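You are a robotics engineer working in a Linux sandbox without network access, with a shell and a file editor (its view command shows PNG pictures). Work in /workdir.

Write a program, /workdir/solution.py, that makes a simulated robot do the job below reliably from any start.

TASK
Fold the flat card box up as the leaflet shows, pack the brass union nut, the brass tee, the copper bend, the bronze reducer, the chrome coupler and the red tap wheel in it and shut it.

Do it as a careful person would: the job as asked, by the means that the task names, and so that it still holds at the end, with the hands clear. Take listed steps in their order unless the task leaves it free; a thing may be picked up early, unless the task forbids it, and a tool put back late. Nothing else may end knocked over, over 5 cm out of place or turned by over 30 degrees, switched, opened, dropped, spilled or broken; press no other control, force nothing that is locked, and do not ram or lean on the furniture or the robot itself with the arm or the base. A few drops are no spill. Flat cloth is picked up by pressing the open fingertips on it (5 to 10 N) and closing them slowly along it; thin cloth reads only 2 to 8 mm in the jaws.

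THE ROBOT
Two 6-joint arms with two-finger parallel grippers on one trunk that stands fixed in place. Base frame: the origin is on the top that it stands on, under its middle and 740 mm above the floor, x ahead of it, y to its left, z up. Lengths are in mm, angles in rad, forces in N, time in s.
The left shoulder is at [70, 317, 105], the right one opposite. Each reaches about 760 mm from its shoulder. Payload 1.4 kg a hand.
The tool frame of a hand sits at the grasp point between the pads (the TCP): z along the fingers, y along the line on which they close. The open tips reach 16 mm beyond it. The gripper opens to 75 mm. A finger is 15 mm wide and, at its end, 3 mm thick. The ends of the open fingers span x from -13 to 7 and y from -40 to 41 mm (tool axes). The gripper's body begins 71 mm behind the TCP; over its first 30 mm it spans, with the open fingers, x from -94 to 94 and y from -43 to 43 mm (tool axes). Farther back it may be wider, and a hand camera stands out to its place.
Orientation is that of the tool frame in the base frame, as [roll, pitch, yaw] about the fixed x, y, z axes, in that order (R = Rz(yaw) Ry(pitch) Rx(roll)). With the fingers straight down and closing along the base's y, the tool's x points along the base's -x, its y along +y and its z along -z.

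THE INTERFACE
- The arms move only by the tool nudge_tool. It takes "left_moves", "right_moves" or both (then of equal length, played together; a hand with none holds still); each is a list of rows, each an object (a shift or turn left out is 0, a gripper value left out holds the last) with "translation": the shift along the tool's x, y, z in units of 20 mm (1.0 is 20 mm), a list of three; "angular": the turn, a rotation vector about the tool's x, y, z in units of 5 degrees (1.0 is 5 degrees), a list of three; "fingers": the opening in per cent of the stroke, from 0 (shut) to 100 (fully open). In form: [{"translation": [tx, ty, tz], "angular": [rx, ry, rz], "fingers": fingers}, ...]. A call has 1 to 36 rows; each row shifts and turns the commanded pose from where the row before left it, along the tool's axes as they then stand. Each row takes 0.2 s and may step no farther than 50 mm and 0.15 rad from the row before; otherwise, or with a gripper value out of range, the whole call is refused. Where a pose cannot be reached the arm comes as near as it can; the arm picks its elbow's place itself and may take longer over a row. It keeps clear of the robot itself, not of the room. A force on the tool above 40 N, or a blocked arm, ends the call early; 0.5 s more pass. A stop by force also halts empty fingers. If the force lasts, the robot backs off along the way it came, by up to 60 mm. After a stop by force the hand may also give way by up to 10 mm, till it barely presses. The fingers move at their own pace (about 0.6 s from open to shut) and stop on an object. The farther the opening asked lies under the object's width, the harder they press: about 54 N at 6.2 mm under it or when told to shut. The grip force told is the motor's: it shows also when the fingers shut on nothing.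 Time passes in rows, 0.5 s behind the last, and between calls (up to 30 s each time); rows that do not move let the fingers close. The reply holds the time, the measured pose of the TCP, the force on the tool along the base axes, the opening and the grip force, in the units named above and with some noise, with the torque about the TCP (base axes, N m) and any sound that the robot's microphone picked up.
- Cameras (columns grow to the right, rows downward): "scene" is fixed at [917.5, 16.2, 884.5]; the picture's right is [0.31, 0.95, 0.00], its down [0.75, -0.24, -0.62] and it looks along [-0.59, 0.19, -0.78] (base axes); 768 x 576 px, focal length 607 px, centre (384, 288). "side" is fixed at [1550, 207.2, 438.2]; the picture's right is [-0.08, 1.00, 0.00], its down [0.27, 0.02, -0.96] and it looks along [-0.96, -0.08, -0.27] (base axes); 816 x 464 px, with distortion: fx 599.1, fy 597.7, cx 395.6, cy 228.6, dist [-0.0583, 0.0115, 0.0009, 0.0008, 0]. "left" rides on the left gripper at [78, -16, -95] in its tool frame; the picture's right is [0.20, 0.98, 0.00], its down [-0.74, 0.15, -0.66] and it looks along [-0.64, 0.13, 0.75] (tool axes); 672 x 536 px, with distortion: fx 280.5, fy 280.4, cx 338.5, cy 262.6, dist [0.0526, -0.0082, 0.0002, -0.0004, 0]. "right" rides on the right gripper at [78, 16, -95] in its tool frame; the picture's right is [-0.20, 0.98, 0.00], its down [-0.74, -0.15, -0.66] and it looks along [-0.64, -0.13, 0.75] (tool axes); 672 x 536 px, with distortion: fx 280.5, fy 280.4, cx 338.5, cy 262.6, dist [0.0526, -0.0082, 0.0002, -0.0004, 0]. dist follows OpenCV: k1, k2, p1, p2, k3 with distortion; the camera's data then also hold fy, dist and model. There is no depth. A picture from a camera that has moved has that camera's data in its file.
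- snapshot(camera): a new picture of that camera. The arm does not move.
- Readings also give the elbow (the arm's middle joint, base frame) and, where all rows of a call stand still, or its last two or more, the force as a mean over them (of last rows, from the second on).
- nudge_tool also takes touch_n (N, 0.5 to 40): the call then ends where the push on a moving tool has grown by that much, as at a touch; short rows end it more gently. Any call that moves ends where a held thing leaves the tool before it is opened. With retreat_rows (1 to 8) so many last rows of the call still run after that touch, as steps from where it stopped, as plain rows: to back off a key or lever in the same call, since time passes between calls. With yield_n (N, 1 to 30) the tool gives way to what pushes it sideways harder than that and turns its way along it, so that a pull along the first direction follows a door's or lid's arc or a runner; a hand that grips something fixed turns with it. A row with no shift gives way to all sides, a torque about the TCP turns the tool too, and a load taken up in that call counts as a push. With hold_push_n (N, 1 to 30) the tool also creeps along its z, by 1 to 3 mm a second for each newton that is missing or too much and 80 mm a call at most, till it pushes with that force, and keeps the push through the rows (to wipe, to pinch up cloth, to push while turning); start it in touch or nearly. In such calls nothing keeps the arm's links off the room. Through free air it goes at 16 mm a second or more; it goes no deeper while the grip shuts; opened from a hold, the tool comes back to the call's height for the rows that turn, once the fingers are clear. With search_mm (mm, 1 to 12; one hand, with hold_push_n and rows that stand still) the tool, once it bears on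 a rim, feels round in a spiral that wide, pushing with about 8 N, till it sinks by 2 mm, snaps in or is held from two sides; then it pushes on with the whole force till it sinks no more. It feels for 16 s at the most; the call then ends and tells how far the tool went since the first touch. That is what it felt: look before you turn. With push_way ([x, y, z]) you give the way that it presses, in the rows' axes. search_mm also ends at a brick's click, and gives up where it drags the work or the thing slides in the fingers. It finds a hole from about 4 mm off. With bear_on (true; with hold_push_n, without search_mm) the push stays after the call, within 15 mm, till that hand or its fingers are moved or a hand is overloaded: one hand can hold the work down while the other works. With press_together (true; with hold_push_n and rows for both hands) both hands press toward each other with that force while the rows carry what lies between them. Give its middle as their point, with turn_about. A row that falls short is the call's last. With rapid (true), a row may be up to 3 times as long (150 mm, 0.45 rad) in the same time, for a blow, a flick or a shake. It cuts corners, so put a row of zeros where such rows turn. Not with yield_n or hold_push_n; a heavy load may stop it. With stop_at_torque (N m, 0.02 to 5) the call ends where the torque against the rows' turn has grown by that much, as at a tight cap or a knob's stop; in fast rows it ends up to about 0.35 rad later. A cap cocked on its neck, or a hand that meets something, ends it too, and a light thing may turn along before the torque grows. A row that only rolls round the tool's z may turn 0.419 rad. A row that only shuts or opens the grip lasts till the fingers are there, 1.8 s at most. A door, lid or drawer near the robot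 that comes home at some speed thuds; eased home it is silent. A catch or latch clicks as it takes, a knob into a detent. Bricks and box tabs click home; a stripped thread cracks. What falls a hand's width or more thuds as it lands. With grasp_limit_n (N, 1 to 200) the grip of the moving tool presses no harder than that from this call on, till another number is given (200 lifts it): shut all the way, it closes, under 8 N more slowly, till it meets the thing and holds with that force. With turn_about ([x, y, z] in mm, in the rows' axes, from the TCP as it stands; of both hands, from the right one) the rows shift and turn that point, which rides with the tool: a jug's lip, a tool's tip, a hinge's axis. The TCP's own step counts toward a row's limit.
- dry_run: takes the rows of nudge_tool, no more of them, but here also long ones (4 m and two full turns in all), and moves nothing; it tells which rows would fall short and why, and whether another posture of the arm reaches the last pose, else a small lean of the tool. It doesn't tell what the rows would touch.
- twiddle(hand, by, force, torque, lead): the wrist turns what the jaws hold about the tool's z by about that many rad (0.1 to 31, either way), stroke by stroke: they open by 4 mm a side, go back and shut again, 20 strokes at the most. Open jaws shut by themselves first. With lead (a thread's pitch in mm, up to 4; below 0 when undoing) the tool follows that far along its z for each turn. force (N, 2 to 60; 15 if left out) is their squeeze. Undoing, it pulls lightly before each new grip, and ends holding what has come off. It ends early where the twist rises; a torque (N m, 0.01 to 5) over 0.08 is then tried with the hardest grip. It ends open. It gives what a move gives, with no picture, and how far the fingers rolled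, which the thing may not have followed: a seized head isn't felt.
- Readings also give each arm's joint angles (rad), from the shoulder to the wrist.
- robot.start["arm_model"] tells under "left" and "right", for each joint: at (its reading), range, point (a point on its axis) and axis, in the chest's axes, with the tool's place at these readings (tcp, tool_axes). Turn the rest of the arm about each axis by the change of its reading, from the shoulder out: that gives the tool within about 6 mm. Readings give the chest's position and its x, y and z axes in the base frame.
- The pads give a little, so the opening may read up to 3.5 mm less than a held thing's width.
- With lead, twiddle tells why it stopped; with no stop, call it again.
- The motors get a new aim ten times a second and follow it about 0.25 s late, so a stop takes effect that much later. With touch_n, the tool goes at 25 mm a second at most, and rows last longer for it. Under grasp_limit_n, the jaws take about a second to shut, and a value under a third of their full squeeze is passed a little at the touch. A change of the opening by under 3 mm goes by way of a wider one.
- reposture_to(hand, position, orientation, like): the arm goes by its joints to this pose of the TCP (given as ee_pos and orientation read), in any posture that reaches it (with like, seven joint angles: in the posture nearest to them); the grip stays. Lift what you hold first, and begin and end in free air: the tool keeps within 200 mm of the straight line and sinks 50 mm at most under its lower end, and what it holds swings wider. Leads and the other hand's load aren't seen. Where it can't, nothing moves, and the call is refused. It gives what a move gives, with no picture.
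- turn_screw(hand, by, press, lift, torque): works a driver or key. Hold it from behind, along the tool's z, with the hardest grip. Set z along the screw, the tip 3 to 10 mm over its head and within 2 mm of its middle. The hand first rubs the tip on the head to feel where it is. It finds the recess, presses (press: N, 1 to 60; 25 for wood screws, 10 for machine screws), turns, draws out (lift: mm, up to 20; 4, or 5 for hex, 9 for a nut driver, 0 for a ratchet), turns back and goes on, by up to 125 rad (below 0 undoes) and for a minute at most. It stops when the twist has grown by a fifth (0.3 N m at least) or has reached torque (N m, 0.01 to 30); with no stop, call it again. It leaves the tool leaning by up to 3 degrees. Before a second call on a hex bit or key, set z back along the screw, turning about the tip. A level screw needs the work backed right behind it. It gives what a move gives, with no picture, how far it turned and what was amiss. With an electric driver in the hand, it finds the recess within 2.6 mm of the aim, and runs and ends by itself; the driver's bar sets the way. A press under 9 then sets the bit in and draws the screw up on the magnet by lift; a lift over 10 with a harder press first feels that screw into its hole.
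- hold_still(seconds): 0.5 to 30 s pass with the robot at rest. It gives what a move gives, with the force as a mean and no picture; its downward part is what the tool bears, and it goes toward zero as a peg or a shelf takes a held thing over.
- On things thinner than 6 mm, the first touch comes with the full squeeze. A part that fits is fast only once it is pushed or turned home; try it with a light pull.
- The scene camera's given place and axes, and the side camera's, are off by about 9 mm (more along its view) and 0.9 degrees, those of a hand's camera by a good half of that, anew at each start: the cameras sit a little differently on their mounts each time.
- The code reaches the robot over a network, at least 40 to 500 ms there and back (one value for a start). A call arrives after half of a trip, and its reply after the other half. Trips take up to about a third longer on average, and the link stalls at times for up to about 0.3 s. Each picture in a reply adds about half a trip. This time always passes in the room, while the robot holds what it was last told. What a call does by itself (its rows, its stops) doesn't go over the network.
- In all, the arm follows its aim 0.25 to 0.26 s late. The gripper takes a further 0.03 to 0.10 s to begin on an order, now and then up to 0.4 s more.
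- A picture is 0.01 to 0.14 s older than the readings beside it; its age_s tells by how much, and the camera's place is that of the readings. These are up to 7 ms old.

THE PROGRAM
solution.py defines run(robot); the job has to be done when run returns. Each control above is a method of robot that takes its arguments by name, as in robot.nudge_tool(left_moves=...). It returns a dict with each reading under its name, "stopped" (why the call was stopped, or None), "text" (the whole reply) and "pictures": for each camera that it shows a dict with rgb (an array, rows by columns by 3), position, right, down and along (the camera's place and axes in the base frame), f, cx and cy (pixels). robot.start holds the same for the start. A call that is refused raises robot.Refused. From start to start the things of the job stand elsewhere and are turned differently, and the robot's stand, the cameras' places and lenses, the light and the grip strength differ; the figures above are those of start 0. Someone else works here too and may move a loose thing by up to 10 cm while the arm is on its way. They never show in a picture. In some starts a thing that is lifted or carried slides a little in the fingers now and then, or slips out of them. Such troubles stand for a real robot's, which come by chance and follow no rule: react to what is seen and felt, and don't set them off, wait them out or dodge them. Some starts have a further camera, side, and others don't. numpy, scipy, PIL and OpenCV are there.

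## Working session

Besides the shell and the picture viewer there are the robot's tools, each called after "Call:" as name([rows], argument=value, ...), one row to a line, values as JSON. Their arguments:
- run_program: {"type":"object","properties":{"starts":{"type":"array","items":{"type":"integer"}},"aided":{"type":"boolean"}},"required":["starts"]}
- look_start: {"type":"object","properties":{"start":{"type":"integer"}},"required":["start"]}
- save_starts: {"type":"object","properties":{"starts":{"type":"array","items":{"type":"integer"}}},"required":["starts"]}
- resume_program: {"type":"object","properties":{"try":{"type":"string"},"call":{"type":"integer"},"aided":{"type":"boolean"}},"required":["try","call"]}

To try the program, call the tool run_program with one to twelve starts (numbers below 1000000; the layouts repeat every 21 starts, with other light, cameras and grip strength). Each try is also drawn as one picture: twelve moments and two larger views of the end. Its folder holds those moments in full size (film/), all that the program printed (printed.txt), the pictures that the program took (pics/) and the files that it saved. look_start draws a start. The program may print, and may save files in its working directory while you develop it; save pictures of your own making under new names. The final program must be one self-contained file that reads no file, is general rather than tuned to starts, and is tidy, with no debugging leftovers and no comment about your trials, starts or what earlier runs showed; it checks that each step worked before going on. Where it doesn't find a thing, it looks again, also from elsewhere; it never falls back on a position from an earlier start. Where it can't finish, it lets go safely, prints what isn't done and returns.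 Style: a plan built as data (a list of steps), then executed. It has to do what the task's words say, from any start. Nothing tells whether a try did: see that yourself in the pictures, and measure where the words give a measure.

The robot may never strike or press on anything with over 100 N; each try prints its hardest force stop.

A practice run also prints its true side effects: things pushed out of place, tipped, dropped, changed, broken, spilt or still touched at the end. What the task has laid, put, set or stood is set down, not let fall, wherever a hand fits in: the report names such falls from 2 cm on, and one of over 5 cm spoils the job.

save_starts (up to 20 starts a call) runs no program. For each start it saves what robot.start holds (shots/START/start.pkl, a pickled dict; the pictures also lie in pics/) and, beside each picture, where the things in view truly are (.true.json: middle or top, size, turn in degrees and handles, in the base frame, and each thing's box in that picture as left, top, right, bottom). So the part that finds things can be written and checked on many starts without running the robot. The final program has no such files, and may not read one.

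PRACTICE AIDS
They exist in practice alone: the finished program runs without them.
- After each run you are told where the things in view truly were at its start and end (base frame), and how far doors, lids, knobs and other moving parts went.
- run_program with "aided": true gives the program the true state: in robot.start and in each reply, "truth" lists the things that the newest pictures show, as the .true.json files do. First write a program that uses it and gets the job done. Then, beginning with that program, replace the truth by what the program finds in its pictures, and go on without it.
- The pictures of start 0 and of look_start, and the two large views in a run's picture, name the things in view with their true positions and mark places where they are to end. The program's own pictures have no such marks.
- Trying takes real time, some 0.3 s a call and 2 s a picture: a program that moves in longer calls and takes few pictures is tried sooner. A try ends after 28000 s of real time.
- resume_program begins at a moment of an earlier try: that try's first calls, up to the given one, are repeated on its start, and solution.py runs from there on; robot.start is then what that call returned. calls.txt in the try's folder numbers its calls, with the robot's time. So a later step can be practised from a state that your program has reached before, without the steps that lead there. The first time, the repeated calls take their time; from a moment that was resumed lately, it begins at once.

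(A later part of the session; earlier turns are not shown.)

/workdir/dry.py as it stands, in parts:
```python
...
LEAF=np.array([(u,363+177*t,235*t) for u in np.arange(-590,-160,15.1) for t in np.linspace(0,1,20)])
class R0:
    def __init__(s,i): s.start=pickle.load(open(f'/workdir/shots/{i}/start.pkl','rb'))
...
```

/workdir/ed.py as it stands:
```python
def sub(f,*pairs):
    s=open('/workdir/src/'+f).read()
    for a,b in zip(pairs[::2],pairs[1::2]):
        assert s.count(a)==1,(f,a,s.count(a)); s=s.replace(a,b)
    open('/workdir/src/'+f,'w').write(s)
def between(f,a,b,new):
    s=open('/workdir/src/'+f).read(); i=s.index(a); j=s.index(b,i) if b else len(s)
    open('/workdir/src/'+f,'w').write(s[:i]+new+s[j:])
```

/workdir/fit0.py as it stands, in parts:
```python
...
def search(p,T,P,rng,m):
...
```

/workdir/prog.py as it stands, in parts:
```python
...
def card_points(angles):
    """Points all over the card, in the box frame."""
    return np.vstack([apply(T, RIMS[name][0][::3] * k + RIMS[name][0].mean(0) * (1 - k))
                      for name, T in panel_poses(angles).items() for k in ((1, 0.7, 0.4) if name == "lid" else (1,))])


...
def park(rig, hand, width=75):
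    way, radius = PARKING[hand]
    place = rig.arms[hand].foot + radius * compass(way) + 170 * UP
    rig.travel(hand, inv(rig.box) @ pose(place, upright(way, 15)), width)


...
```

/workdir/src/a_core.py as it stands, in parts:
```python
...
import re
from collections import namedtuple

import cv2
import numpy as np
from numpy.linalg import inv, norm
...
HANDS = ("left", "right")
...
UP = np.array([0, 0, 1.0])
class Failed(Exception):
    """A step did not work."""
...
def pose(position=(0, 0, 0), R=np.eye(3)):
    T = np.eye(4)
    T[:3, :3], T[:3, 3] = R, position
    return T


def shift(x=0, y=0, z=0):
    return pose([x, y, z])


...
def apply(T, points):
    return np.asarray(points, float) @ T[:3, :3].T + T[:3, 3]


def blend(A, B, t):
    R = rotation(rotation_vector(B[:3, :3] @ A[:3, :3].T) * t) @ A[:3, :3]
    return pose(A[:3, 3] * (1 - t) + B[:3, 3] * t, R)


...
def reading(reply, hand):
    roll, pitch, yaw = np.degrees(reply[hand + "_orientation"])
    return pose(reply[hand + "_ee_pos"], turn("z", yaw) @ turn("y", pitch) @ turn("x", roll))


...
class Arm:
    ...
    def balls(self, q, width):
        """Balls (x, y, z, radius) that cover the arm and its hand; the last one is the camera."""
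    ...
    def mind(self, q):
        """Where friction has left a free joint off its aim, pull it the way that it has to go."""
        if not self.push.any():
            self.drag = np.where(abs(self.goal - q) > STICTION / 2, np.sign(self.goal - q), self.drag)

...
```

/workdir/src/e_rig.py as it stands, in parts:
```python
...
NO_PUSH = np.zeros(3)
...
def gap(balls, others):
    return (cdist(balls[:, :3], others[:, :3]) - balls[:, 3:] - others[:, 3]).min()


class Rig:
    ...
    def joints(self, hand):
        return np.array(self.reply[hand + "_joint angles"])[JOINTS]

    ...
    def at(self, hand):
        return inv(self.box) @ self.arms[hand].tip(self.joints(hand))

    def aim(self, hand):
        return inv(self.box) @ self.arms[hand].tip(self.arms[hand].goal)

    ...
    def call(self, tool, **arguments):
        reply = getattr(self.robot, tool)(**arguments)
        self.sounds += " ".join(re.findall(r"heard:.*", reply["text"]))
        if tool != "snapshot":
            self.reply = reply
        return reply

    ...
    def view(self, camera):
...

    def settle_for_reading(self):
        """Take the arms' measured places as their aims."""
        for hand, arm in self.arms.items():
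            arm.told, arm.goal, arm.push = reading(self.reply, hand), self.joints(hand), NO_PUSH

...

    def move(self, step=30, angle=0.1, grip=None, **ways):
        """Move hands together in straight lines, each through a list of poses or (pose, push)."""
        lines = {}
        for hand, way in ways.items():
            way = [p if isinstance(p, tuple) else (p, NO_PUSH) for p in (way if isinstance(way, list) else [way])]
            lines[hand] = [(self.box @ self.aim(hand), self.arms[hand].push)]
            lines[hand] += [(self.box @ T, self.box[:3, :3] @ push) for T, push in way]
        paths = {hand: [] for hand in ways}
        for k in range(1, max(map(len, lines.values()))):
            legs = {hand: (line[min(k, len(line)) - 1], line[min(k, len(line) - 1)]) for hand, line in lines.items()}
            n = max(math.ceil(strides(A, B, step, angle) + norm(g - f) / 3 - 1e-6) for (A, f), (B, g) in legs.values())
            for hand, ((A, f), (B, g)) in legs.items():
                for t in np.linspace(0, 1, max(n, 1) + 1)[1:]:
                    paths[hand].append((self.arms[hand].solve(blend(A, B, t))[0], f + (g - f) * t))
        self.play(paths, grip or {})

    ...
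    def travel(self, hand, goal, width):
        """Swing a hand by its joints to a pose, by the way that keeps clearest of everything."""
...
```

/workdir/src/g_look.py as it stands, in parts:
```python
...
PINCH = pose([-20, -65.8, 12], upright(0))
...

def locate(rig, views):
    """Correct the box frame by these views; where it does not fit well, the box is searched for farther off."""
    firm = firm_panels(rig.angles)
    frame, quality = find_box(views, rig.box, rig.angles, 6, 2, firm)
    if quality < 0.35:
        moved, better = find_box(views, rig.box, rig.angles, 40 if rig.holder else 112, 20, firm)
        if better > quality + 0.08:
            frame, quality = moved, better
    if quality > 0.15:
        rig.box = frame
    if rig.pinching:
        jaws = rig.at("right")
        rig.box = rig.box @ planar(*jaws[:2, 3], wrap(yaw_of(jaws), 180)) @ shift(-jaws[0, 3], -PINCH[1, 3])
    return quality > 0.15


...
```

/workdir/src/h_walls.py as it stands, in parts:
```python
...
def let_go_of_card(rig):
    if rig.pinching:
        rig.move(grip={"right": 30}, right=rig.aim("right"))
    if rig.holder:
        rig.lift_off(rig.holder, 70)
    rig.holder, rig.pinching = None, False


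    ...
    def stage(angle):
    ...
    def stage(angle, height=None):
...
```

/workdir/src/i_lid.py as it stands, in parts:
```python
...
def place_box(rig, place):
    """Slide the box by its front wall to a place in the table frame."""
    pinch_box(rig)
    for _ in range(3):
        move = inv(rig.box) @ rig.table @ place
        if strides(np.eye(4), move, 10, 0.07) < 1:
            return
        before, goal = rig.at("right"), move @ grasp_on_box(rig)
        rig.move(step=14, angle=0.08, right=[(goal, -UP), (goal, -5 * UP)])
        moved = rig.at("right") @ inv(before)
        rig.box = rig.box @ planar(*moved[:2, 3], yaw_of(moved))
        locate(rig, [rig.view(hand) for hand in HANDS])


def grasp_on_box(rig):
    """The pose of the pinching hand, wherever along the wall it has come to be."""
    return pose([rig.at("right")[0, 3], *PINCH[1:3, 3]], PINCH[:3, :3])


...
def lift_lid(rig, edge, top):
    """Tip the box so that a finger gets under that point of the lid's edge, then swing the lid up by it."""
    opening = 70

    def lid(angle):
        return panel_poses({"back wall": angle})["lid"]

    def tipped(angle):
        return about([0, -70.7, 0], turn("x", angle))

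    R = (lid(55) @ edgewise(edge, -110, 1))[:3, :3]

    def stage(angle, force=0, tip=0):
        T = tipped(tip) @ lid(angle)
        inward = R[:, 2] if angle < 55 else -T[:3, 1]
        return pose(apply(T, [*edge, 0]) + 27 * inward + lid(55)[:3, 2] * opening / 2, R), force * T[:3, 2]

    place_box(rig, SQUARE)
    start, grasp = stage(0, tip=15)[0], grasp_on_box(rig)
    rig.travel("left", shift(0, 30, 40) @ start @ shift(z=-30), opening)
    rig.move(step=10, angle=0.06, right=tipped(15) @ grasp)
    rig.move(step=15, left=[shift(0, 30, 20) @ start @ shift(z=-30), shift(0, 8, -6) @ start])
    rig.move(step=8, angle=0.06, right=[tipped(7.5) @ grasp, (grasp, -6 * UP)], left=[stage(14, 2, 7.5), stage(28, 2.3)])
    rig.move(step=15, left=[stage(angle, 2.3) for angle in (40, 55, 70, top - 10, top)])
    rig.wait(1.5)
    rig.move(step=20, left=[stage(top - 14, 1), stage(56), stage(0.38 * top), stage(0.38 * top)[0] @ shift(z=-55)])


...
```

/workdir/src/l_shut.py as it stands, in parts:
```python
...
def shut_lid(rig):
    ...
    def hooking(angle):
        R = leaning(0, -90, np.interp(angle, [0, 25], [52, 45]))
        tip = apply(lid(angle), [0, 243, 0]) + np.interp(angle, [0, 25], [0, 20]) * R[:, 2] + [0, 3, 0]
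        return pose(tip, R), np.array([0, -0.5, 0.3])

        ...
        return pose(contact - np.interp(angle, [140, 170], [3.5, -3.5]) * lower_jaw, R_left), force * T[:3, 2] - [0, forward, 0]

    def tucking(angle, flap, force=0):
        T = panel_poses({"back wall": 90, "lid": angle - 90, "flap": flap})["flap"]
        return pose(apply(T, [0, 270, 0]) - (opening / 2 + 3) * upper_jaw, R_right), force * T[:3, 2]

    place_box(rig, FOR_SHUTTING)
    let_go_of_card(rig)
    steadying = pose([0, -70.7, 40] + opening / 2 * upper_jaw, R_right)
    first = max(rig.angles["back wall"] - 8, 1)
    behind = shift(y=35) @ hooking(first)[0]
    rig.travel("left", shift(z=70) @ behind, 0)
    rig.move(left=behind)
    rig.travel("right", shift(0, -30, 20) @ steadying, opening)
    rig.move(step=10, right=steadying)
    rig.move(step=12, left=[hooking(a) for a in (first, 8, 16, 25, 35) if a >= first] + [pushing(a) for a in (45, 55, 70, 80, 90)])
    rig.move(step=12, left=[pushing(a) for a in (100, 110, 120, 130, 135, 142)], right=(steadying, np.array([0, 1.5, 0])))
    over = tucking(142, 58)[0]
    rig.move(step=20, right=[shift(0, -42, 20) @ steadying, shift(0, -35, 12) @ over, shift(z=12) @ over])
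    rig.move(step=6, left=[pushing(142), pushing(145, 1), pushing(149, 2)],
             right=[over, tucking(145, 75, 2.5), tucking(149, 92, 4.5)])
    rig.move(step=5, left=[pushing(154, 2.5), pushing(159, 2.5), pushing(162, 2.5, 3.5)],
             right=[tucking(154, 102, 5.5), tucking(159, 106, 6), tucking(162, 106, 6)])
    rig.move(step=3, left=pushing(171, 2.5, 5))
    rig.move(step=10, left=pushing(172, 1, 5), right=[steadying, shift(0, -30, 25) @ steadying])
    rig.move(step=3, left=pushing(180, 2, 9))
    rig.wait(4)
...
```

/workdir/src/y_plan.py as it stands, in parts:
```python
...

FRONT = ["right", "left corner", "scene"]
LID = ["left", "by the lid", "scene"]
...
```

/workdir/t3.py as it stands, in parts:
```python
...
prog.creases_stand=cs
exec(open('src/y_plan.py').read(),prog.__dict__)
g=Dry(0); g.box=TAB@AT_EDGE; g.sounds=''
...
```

Call:
resume_program(try="051_start12", call=231, aided=true)

```text
start 12: the program ran to its end; ended at 434 s after 7 calls; force stops 0; side effects: carton roll is still touched; carton inner is still touched; picture: runs/052_start12/film.png
truly, at the start (base frame, mm): flat card box middle [245.0, 79.0, 2.0], turned 12.0 degrees; brass union nut middle [471.0, 332.0, 12.0], turned -20.0 degrees; flat card box inside top [245.0, 81.0, 3.0], turned 12.0 degrees; brass tee middle [529.0, 310.0, 14.0], turned -20.0 degrees; copper bend middle [596.0, 287.0, 13.0], turned -20.0 degrees; bronze reducer middle [495.0, 398.0, 14.0], turned -20.0 degrees; chrome coupler middle [554.0, 377.0, 14.0], turned -20.0 degrees; red tap wheel middle [612.0, 356.0, 13.0], turned -20.0 degrees; pink t-shirt middle [312.0, 496.0, 31.0], its own corners (two of the hem, then the upper outer ends) [[379.0, 426.0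, 2.0], [313.0, 468.0, 1.0], [385.0, 569.0, 1.0], [317.0, 393.0, 3.0]], the middle of its top edge [300.0, 590.0, 2.0], 18% lying open; flat card box inner wall middle [276.0, -61.0, 2.0], turned to 0.0 degrees (shut 90.0, open 0.0); flat card box wall top middle [271.0, -36.0, 2.0], turned to -0.0 degrees (shut 90.0, open 0.0); flat card box lid flap middle [190.0, 333.0, 2.0], turned to 0.0 degrees (shut 90.0, open 0.0); flat card box right front ear middle [382.0, 12.0, 2.0], turned to -0.0 degrees (shut 90.0, open 0.0); flat card box front wall middle [265.0, -11.0, 2.0], turned to -0.0 degrees (shut 90.0, open 0.0); flat card box left front ear middle [149.0, -39.0, 2.0], turned to -0.0 degrees (shut 90.0, open 0.0); flat card box right lid wing middle [313.0, 279.0, 2.0], turned to 0.0 degrees (shut 90.0, open 0.0)
truly, at the end (base frame, mm): flat card box middle [343.0, -56.0, 5.0], turned 45.0 degrees; brass union nut middle [471.0, 332.0, 12.0], turned -20.0 degrees; flat card box inside top [342.0, -55.0, 6.0], turned 45.0 degrees; brass tee middle [529.0, 310.0, 14.0], turned -20.0 degrees; copper bend middle [596.0, 287.0, 13.0], turned -20.0 degrees; bronze reducer middle [495.0, 398.0, 14.0], turned -20.0 degrees; chrome coupler middle [554.0, 377.0, 14.0], turned -20.0 degrees; red tap wheel middle [612.0, 356.0, 13.0], turned -20.0 degrees; flat card box inner wall middle [407.0, -120.0, 45.0], turned to 5.9 degrees (shut 90.0, open 0.0); flat card box wall top middle [417.0, -130.0, 23.0], turned to 84.6 degrees (shut 90.0, open 0.0); flat card box front wall middle [405.0, -118.0, 8.0], turned to 41.7 degrees (shut 90.0, open 0.0); flat card box lid middle [218.0, 69.0, 25.0], turned to -0.5 degrees (shut 90.0, open 0.0); flat card box left front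 ear middle [343.0, -160.0, 23.0], turned to 82.7 degrees (shut 90.0, open 0.0); flat card box back wall middle [279.0, 8.0, 16.0], turned to -2.1 degrees (shut 90.0, open 0.0); flat card box right front ear middle [447.0, -54.0, 24.0], turned to 85.2 degrees (shut 90.0, open 0.0); flat card box right back ear middle [357.0, 40.0, 41.0], turned to 98.6 degrees (shut 90.0, open 0.0)
truly, parts that move: flat card box inner wall turns from 90 (shut) to 0 (open) degrees: 0 at the start, 0 to 10 on the way, 5.9 at the end; flat card box wall top turns from 90 (shut) to 0 (open) degrees: -0 at the start, -0 to 96.3 on the way, 84.6 at the end; flat card box lid flap turns from 90 (shut) to 0 (open) degrees: 0 at the start, 0 to 0 on the way, 0 at the end; flat card box right front ear turns from 90 (shut) to 0 (open) degrees: -0 at the start, -0 to 85.4 on the way, 85.2 at the end; flat card box front wall turns from 90 (shut) to 0 (open) degrees: -0 at the start, -0.3 to 91.2 on the way, 41.7 at the end; flat card box left front ear turns from 90 (shut) to 0 (open) degrees: -0 at the start, -0 to 93.4 on the way, 82.7 at the end; flat card box right lid wing turns from 90 (shut) to 0 (open) degrees: 0 at the start, 0 to 0 on the way, 0 at the end; flat card box right back ear turns from 90 (shut) to 0 (open) degrees: 98.7 at the start, 98.6 to 98.7 on the way, 98.6 at the end
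5.0, 3.0], 'now': -2.3, 'shut_open': [90.0, 0.0]}, {'name': 'flat card box inner wall', 'centre': [407.0, -120.0, 44.0], 'handles': [[402.0, -114.0, 56.0]], 'moves': 'turns', 'axis': [-0.71, -0.71, 0.0], 'pivot': [416.0, -129.0, 26.0], 'now': 5.9, 'shut_open': [90.0, 0.0]}, {'name': 'flat card box wall top', 'centre': [418.0, -130.0, 23.0], 'moves': 'turns', 'axis': [-0.71, -0.71, 0.0], 'pivot': [419.0, -131.0, 20.0], 'now': 93.8, 'shut_open': [90.0, 0.0]}, {'name': 'flat card box front wall', 'centre': [405.0, -117.0, 10.0], 'moves': 'turns', 'axis': [-0.71, -0.71, 0.0], 'pivot': [390.0, -103.0, 1.0], 'now': 26.5, 'shut_open': [90.0, 0.0]}, {'name': 'flat card box left front ear', 'centre': [338.0, -156.0, 29.0], 'handles': [[357.0, -141.0, 25.0]], 'moves': 'turns', 'axis': [-0.14, -0.17, 0.98], 'pivot': [316.0, -173.0, 23.0], 'now': 82.8, 'shut_open': [90.0, 0.0]}, {'name': 'flat card box lid', 'centre': [215.0, 72.0, 2.0], 'moves': 'turns', 'axis': [0.71, 0.71, 0.0], 'pivot': [260.0, 27.0, 3.0], 'now': 0.8, 'shut_open': [90.0, 0.0]}, {'name': 'flat card box right back ear', 'centre': [353.0, 45.0, 31.0], 'handles': [[341.0, 29.0, 32.0]], 'moves': 'turns', 'axis': [0.19, 0.17, 0.97], 'pivot': [367.0, 65.0, 26.0], 'now': 98.6, 'shut_open': [90.0, 0.0]}, {'name': 'flat card box left back ear', 'centre': [243.0, -65.0, 31.0], 'handles': [[260.0, -53.0, 26.0]], 'moves': 'turns', 'axis': [0.14, 0.17, -0.98], 'pivot': [223.0, -80.0, 26.0], 'now': 98.8, 'shut_open': [90.0, 0.0]}], 'pictures': {}}
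still t 429.3 ([260.2, 29.0, 18.9], [2.814, 0.499, 1.695], [-0.4, 0.7, 2.8], 0.0) ([386.3, -135.1, 37.4], [-2.449, 0.068, -2.367], [0.3, -0.3, 2.2], 5.6)
     []
repo left t 430.2 ([260.4, 28.7, 19.3], [2.812, 0.501, 1.697], [-0.1, 1.2, 0.4], 0.0) ([386.4, -135.1, 37.5], [-2.449, 0.068, -2.367], [-1.4, 0.8, 2.0], 5.6)
     []
repo right t 431.2 ([260.5, 28.8, 19.3], [2.812, 0.501, 1.697], [0.5, -0.3, 1.4], 0.0) ([386.2, -135.0, 37.8], [-2.447, 0.068, -2.365], [-0.7, 0.1, 1.9], 5.6)
     []
up t 432.6 ([237.3, 56.1, 64.2], [2.822, 0.489, 1.696], [-0.2, -0.1, -2.0], 0.0) ([386.2, -134.9, 37.9], [-2.447, 0.068, -2.365], [-0.5, 0.5, 0.2], 5.6)
     ["left joints allow a turn about the tool's z of: [1.745, -2.443]"]
down t 433.8 ([244.4, 45.2, 55.7], [2.813, 0.506, 1.697], [-0.9, -0.1, 1.1], 0.0) ([386.3, -134.9, 37.9], [-2.447, 0.068, -2.365], [-0.2, -0.3, 0.7], 5.6)
     ["left joints allow a turn about the tool's z of: [1.745, -2.443]"]
[-1.4  0.  -3. ] [ 0.1 -0.3 -0.1]
```

```bash
cd /workdir
cat > /tmp/e.py <<'E'
from ed import *
between('e_rig.py','    def settle_for_reading','    def move(','''    def resync(self):
        """After a stop the commanded poses are not known; command each arm to where it is."""
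        for hand, arm in self.arms.items():
            arm.told = reading(self.reply, hand)
            with suppress(self.robot.Refused):
                self.call("reposture_to", hand=hand, position=self.reply[hand + "_ee_pos"],
                          orientation=self.reply[hand + "_orientation"], like=self.reply[hand + "_joint angles"])

    def play(self, paths, widths):
        """Run lists of (joints, push) together; a width is an opening or a pair (from, to)."""
        count, done = max(map(len, paths.values()), default=0), 0
        for hand in paths:
            self.arms[hand].mind(self.joints(hand))
        while done < count:
            moves = {}
            for hand, path in paths.items():
                moves[hand + "_moves"] = rows = []
                for i in range(done, min(done + 36, count)):
                    rows.append(self.arms[hand].row(*path[min(i, len(path) - 1)]))
                    if hand in widths:
                        rows[-1]["fingers"] = float(np.interp(i + 1, [0, count], np.resize(widths[hand], 2))) / 0.75
            try:
                text, stop = itemgetter("text", "stopped")(self.call("nudge_tool", **moves))
            except self.robot.Refused as refusal:
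                text = stop = str(refusal)
            if not stop and "out of reach" not in text:
                done += 36
                continue
            self.resync()
            if "left the tool" not in text or self.carrying:
                for hand, arm in self.arms.items():
                    arm.goal, arm.push = self.joints(hand), NO_PUSH
                raise Failed(stop or "an arm could not reach its pose")
            self.play({hand: [(arm.goal, arm.push)] * 3 for hand, arm in self.arms.items() if hand not in paths}, {})
            row = re.search(r"row (\\d+)", text)
            done += (int(row[1]) if row else len(rows)) - 1
            count = max(count, done + 3)

''')
sub('a_core.py','from collections import namedtuple\n','from collections import namedtuple\nfrom contextlib import suppress\nfrom operator import itemgetter\n')
sub('g_look.py','''        locate(rig, views)
        good = True
''','''        good = locate(rig, views)
''')
sub('y_plan.py','FRONT = ["right", "left corner", "scene"]','FRONT = ["left corner", "left flank", "scene"]')
sub('i_lid.py','''        before, goal = rig.at("right"), move @ grasp_on_box(rig)
''','''        swept = np.vstack([apply(rig.box @ blend(np.eye(4), move, t), card_points(rig.angles)) for t in (0.3, 0.6, 1)])
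        if gap(rig.balls("left"), np.pad(swept, [(0, 0), (0, 1)])) < 25:
            park(rig, "left", 62)
        before, goal = rig.at("right"), move @ grasp_on_box(rig)
''','''        locate(rig, [rig.view(hand) for hand in HANDS])


def grasp''','''        locate(rig, [rig.view(hand) for hand in HANDS])
    raise Failed("the box does not slide to its place")


def grasp''',
'right=[tipped(7.5) @ grasp, (grasp, -6 * UP)], left=','right=[(tipped(7.5) @ grasp, bracing), (grasp, bracing)],\n             left=',
'''    start, grasp = stage(0, tip=15)[0], grasp_on_box(rig)
''','''    start, grasp, bracing = stage(0, tip=15)[0], grasp_on_box(rig), np.array([0, 2.5, -5])
''','''    rig.move(step=20, left=[stage(top - 14, 1), stage(56), stage(0.38 * top), stage(0.38 * top)[0] @ shift(z=-55)])''',
'''    rig.move(step=20, left=[stage(top - 14, 1), stage(56), stage(0.38 * top), stage(0.38 * top)[0] @ shift(z=-55)],
             right=[(grasp, bracing), (grasp, -5 * UP)])''')
between('l_shut.py','    steadying = pose','    rig.move(step=12, left=[hooking','''    steadying = pose([0, -70.7, 40] + 13 * upper_jaw, R_right)
    first = max(rig.angles["back wall"] - 8, 1)
    behind = shift(y=35) @ hooking(first)[0]
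    rig.travel("left", shift(z=70) @ behind, 0)
    locate(rig, [rig.view(hand) for hand in HANDS])
    rig.move(left=behind)
    rig.travel("right", shift(0, -35, 8) @ steadying, 26)
    rig.move(step=10, right=steadying)
''')
sub('l_shut.py','rig.move(step=20, right=[shift(0, -42, 20) @ steadying,','rig.move(step=20, grip={"right": opening}, right=[shift(0, -42, 20) @ steadying,')
sub('h_walls.py','''        rig.move(grip={"right": 30}, right=rig.aim("right"))''','''        rig.move(grip={"right": 32}, right=pose([*rig.at("right")[:2, 3], PINCH[2, 3]], PINCH[:3, :3]))''')
E
PYTHONPATH=. python3 /tmp/e.py; python3 build.py; sed -i 's/^class R0:/class R0:\n    Refused=KeyError/' dry.py; python3 t3.py | sed -n '/lock the inner/,$p'; python3 res_at.py 051 11
```

```text
lock the inner wall t 46 + 5 miss 3.5
    11 move r 11 {'other': 24}
    12 move r 9 {'other': 24}
    14 move r 11 {'other': 18}
    15 move r 9 {'other': 18}
raise the back wall and the lid t 31 + 5 miss 0.1
fold in the right wing t 21 + 3 miss 0.1
fold in the left wing t 23 + 2 miss 0.1
    1 travel l 12 {'sh': -50}
    2 move l 4 {'wall': 43, 'sh': -51}
    3 grip l 1 {'wall': 43, 'sh': -49}
    4 move l 28 {'wall': 43, 'sh': -49}
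fold in the flap t 23 + 6 miss 0.1
    2 move l 4 {'sh': -27}
    3 grip l 1 {'sh': -27}
    4 move l 19 {'sh': -27}
set the right wing upright t 16 + 3 miss 0.1
    3 move l 8 {'table': -7}
set the left wing upright t 15 + 3 miss 0.1
    3 move l 8 {'table': -7}
raise the lid again t 20 + 6 miss 0.1
    0 travel l 22 {'sh': -30}
    2 move l 7 {'sh': -30}
    3 move r+l 8 {'sh': -26}
shut the lid t 45 + 4 miss 0.2
    11 move l+r 9 {'other': 23}
    12 move l 6 {'other': 14}
    13 move l+r 7 {'other': 11}
051_start12 call 216
```

Call:
resume_program(try="049_start12", call=216, aided=true)

```text
start 12: the program ran to its end; ended at 520 s after 63 calls; force stops 0; side effects: none; picture: runs/053_start12/film.png
truly, at the start (base frame, mm): flat card box middle [245.0, 79.0, 2.0], turned 12.0 degrees; brass union nut middle [471.0, 332.0, 12.0], turned -20.0 degrees; flat card box inside top [245.0, 81.0, 3.0], turned 12.0 degrees; brass tee middle [529.0, 310.0, 14.0], turned -20.0 degrees; copper bend middle [596.0, 287.0, 13.0], turned -20.0 degrees; bronze reducer middle [495.0, 398.0, 14.0], turned -20.0 degrees; chrome coupler middle [554.0, 377.0, 14.0], turned -20.0 degrees; red tap wheel middle [612.0, 356.0, 13.0], turned -20.0 degrees; pink t-shirt middle [312.0, 496.0, 31.0], its own corners (two of the hem, then the upper outer ends) [[379.0, 426.0, 2.0], [313.0, 468.0, 1.0], [385.0, 569.0, 1.0], [317.0, 393.0, 3.0]], the middle of its top edge [300.0, 590.0, 2.0], 18% lying open; flat card box inner wall middle [276.0, -61.0, 2.0], turned to 0.0 degrees (shut 90.0, open 0.0); flat card box wall top middle [271.0, -36.0, 2.0], turned to -0.0 degrees (shut 90.0, open 0.0); flat card box lid flap middle [190.0, 333.0, 2.0],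 turned to 0.0 degrees (shut 90.0, open 0.0); flat card box right front ear middle [382.0, 12.0, 2.0], turned to -0.0 degrees (shut 90.0, open 0.0); flat card box front wall middle [265.0, -11.0, 2.0], turned to -0.0 degrees (shut 90.0, open 0.0); flat card box left front ear middle [149.0, -39.0, 2.0], turned to -0.0 degrees (shut 90.0, open 0.0); flat card box right lid wing middle [313.0, 279.0, 2.0], turned to 0.0 degrees (shut 90.0, open 0.0)
truly, at the end (base frame, mm): flat card box middle [341.0, -55.0, 2.0], turned 44.0 degrees; brass union nut middle [471.0, 332.0, 12.0], turned -20.0 degrees; flat card box inside top [340.0, -54.0, 3.0], turned 44.0 degrees; brass tee middle [529.0, 310.0, 14.0], turned -20.0 degrees; copper bend middle [596.0, 287.0, 13.0], turned -20.0 degrees; bronze reducer middle [495.0, 398.0, 14.0], turned -20.0 degrees; chrome coupler middle [554.0, 377.0, 14.0], turned -20.0 degrees; red tap wheel middle [612.0, 356.0, 13.0], turned -20.0 degrees; flat card box front wall middle [405.0, -120.0, 7.0], turned to 14.1 degrees (shut 90.0, open 0.0); flat card box inner wall middle [420.0, -136.0, 39.0], turned to 62.5 degrees (shut 90.0, open 0.0); flat card box wall top middle [422.0, -137.0, 15.0], turned to 26.8 degrees (shut 90.0, open 0.0); flat card box left front ear middle [341.0, -162.0, 29.0], turned to 67.6 degrees (shut 90.0, open 0.0); flat card box right front ear middle [441.0, -52.0, 29.0], turned to 85.4 degrees (shut 90.0, open 0.0); flat card box left side middle [269.0, -125.0, 24.0], turned to 79.4 degrees (shut 90.0, open 0.0); flat card box right side middle [413.0, 16.0, 24.0], turned to 78.0 degrees (shut 90.0, open 0.0); flat card box left back ear middle [243.0, -64.0, 28.0], turned to 98.6 degrees (shut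 90.0, open 0.0)
truly, parts that move: flat card box inner wall turns from 90 (shut) to 0 (open) degrees: 0 at the start, 0 to 119.9 on the way, 62.5 at the end; flat card box wall top turns from 90 (shut) to 0 (open) degrees: -0 at the start, -0 to 100.2 on the way, 26.8 at the end; flat card box lid flap turns from 90 (shut) to 0 (open) degrees: 0 at the start, 0 to 0 on the way, 0 at the end; flat card box right front ear turns from 90 (shut) to 0 (open) degrees: -0 at the start, -0 to 89.8 on the way, 85.4 at the end; flat card box front wall turns from 90 (shut) to 0 (open) degrees: -0 at the start, -0.5 to 91.1 on the way, 14.1 at the end; flat card box left front ear turns from 90 (shut) to 0 (open) degrees: -0 at the start, -0 to 102.5 on the way, 67.6 at the end; flat card box right lid wing turns from 90 (shut) to 0 (open) degrees: 0 at the start, 0 to 0.1 on the way, 0.1 at the end; flat card box right back ear turns from 90 (shut) to 0 (open) degrees: 98.7 at the start, 98.4 to 98.7 on the way, 98.4 at the end
STEP 11 raise the front wall call 216 t 380 real 0
   view 0 r true (-51.7 29.1 -1.0) rbe
     find_box (-54.1 27.2 -0.9) q0.57 0.0s
     find_angle front wall 52 q0.44 0.2s
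  CHECK True fw 52/47.7
STEP 12 fold the wall's top over call 225 t 410 real 42
  !! 232 stopped in row 14 (right hand): the held thing left the tool; the commanded pose is now the measured one
   view 1 r true (-51.7 23.4 -1.0) lbe
     find_box (-53.2 23.7 -1.4) q0.56 0.0s
     find_angle front wall 92 q0.36 0.2s
     find_angle wall top 44 q0.27 0.1s
   view 2 r true (-51.7 23.4 -1.0) lbe
     find_box (-53.2 23.2 -1.2) q0.52 0.1s
     find_angle front wall 50 q0.41 0.4s
     find_angle wall top 46 q0.42 0.2s
  CHECK True fw 50/None wt 46/None
STEP 13 lock the inner wall call 243 t 447 real 104
   view 3 r true (-52.4 22.7 -1.0) lbe
     find_box (-50.1 26.6 -0.7) q0.35 0.1s
     find_box (-49.9 26.8 -0.6) q0.35 0.5s
     find_angle front wall 74 q0.37 0.2s
   view 4 r true (-52.4 22.7 -1.0) lbe
     find_box (-51.1 27.1 -1.1) q0.37 0.1s
     find_angle front wall 74 q0.34 0.3s
   view 5 s true (-52.4 22.7 -1.0) lbe
     find_box (-51.1 27.6 -0.7) q0.30 0.2s
     find_box (-51.1 27.1 -0.9) q0.30 1.6s
     find_angle front wall 0 q0.37 0.5s
  CHECK False fw 0/None
STEP 14 raise the back wall and the lid call 272 t 504 real 201
   view 6 l true (-52.4 21.3 -1.0) iw=
   view 7 r true (-52.4 21.3 -1.0) iw=
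     find_box (-47.7 23.1 0.1) q0.20 0.1s
     find_box (-47.6 23.2 0.1) q0.20 0.3s
Traceback (most recent call last):
  File "/workdir/prog.py", line 1263, in lift_lid
    place_box(rig, SQUARE)
    ~~~~~~~~~^^^^^^^^^^^^^
  File "/workdir/prog.py", line 1220, in place_box
    pinch_box(rig)
    ~~~~~~~~~^^^^^
  File "/workdir/prog.py", line 1213, in pinch_box
    raise Failed("the front wall is not between the jaws")
prog.Failed: the front wall is not between the jaws
```

```bash
cd /workdir; ls; ls src; wc -l src/*.py
```

```text
__pycache__
boxm.py
build.py
col.py
dev.py
dry.py
e1.py
e2.py
e3.py
ed.py
ex.py
ex_good.py
fit0.py
fit1.py
geo.py
mont.py
mot.py
mot2.py
off.py
off2.py
pics
prog.py
res.py
res_at.py
runs
s1.py
s2.py
s3.py
s4.py
s5.py
s6.py
s7.py
s8.py
shots
show.py
showt.py
solution.py
src
start0
t.py
t2.py
t3.py
t4.py
t5.py
t6.py
t7.py
v
a_core.py
b_box.py
c_sight.py
e_rig.py
f_blank.py
g_look.py
h_walls.py
i_lid.py
l_shut.py
y_plan.py
  272 src/a_core.py
  117 src/b_box.py
  226 src/c_sight.py
  167 src/e_rig.py
  137 src/f_blank.py
   59 src/g_look.py
  197 src/h_walls.py
  133 src/i_lid.py
   49 src/l_shut.py
   48 src/y_plan.py
 1405 total
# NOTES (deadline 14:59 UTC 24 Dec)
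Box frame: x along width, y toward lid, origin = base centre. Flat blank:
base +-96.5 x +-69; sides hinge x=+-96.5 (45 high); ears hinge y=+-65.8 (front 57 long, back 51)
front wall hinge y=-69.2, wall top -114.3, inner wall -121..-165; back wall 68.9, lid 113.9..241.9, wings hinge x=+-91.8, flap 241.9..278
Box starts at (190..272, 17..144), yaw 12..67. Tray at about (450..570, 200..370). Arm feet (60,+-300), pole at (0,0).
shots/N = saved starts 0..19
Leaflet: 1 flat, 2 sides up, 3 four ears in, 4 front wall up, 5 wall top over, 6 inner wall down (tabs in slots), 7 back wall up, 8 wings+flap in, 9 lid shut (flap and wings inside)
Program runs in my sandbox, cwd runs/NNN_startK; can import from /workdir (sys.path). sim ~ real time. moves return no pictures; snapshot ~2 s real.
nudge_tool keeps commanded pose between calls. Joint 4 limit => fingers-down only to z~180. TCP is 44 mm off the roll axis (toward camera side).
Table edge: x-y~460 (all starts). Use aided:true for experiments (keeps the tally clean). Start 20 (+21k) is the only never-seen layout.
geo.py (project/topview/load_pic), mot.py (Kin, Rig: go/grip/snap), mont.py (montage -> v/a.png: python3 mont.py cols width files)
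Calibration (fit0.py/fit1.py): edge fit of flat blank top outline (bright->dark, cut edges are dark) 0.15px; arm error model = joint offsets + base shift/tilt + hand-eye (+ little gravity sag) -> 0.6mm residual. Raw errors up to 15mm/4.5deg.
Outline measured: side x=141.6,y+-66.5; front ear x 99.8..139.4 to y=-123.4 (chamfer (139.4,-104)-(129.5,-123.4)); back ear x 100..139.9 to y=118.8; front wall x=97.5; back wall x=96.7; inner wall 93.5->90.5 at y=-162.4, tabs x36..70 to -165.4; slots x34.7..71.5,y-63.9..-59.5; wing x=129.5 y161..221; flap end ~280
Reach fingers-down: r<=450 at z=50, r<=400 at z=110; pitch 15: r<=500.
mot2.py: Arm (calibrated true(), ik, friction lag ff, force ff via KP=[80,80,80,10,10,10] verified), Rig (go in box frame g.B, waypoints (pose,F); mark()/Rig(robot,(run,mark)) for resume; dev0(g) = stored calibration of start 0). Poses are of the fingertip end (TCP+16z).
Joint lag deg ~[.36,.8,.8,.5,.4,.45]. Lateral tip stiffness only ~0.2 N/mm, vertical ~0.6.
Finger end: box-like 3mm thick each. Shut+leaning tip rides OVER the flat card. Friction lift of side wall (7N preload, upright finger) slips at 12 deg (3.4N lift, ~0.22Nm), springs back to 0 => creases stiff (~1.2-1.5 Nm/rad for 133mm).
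Table edge (start 0, measured): (x-y)/1.414=301.3. Table frame: u=(x+y)/1.414-254.6, v=301.3-(x-y)/1.414: left base (0,471), right base (-424,47), pole (-255,301), tray ~(325,150)
```

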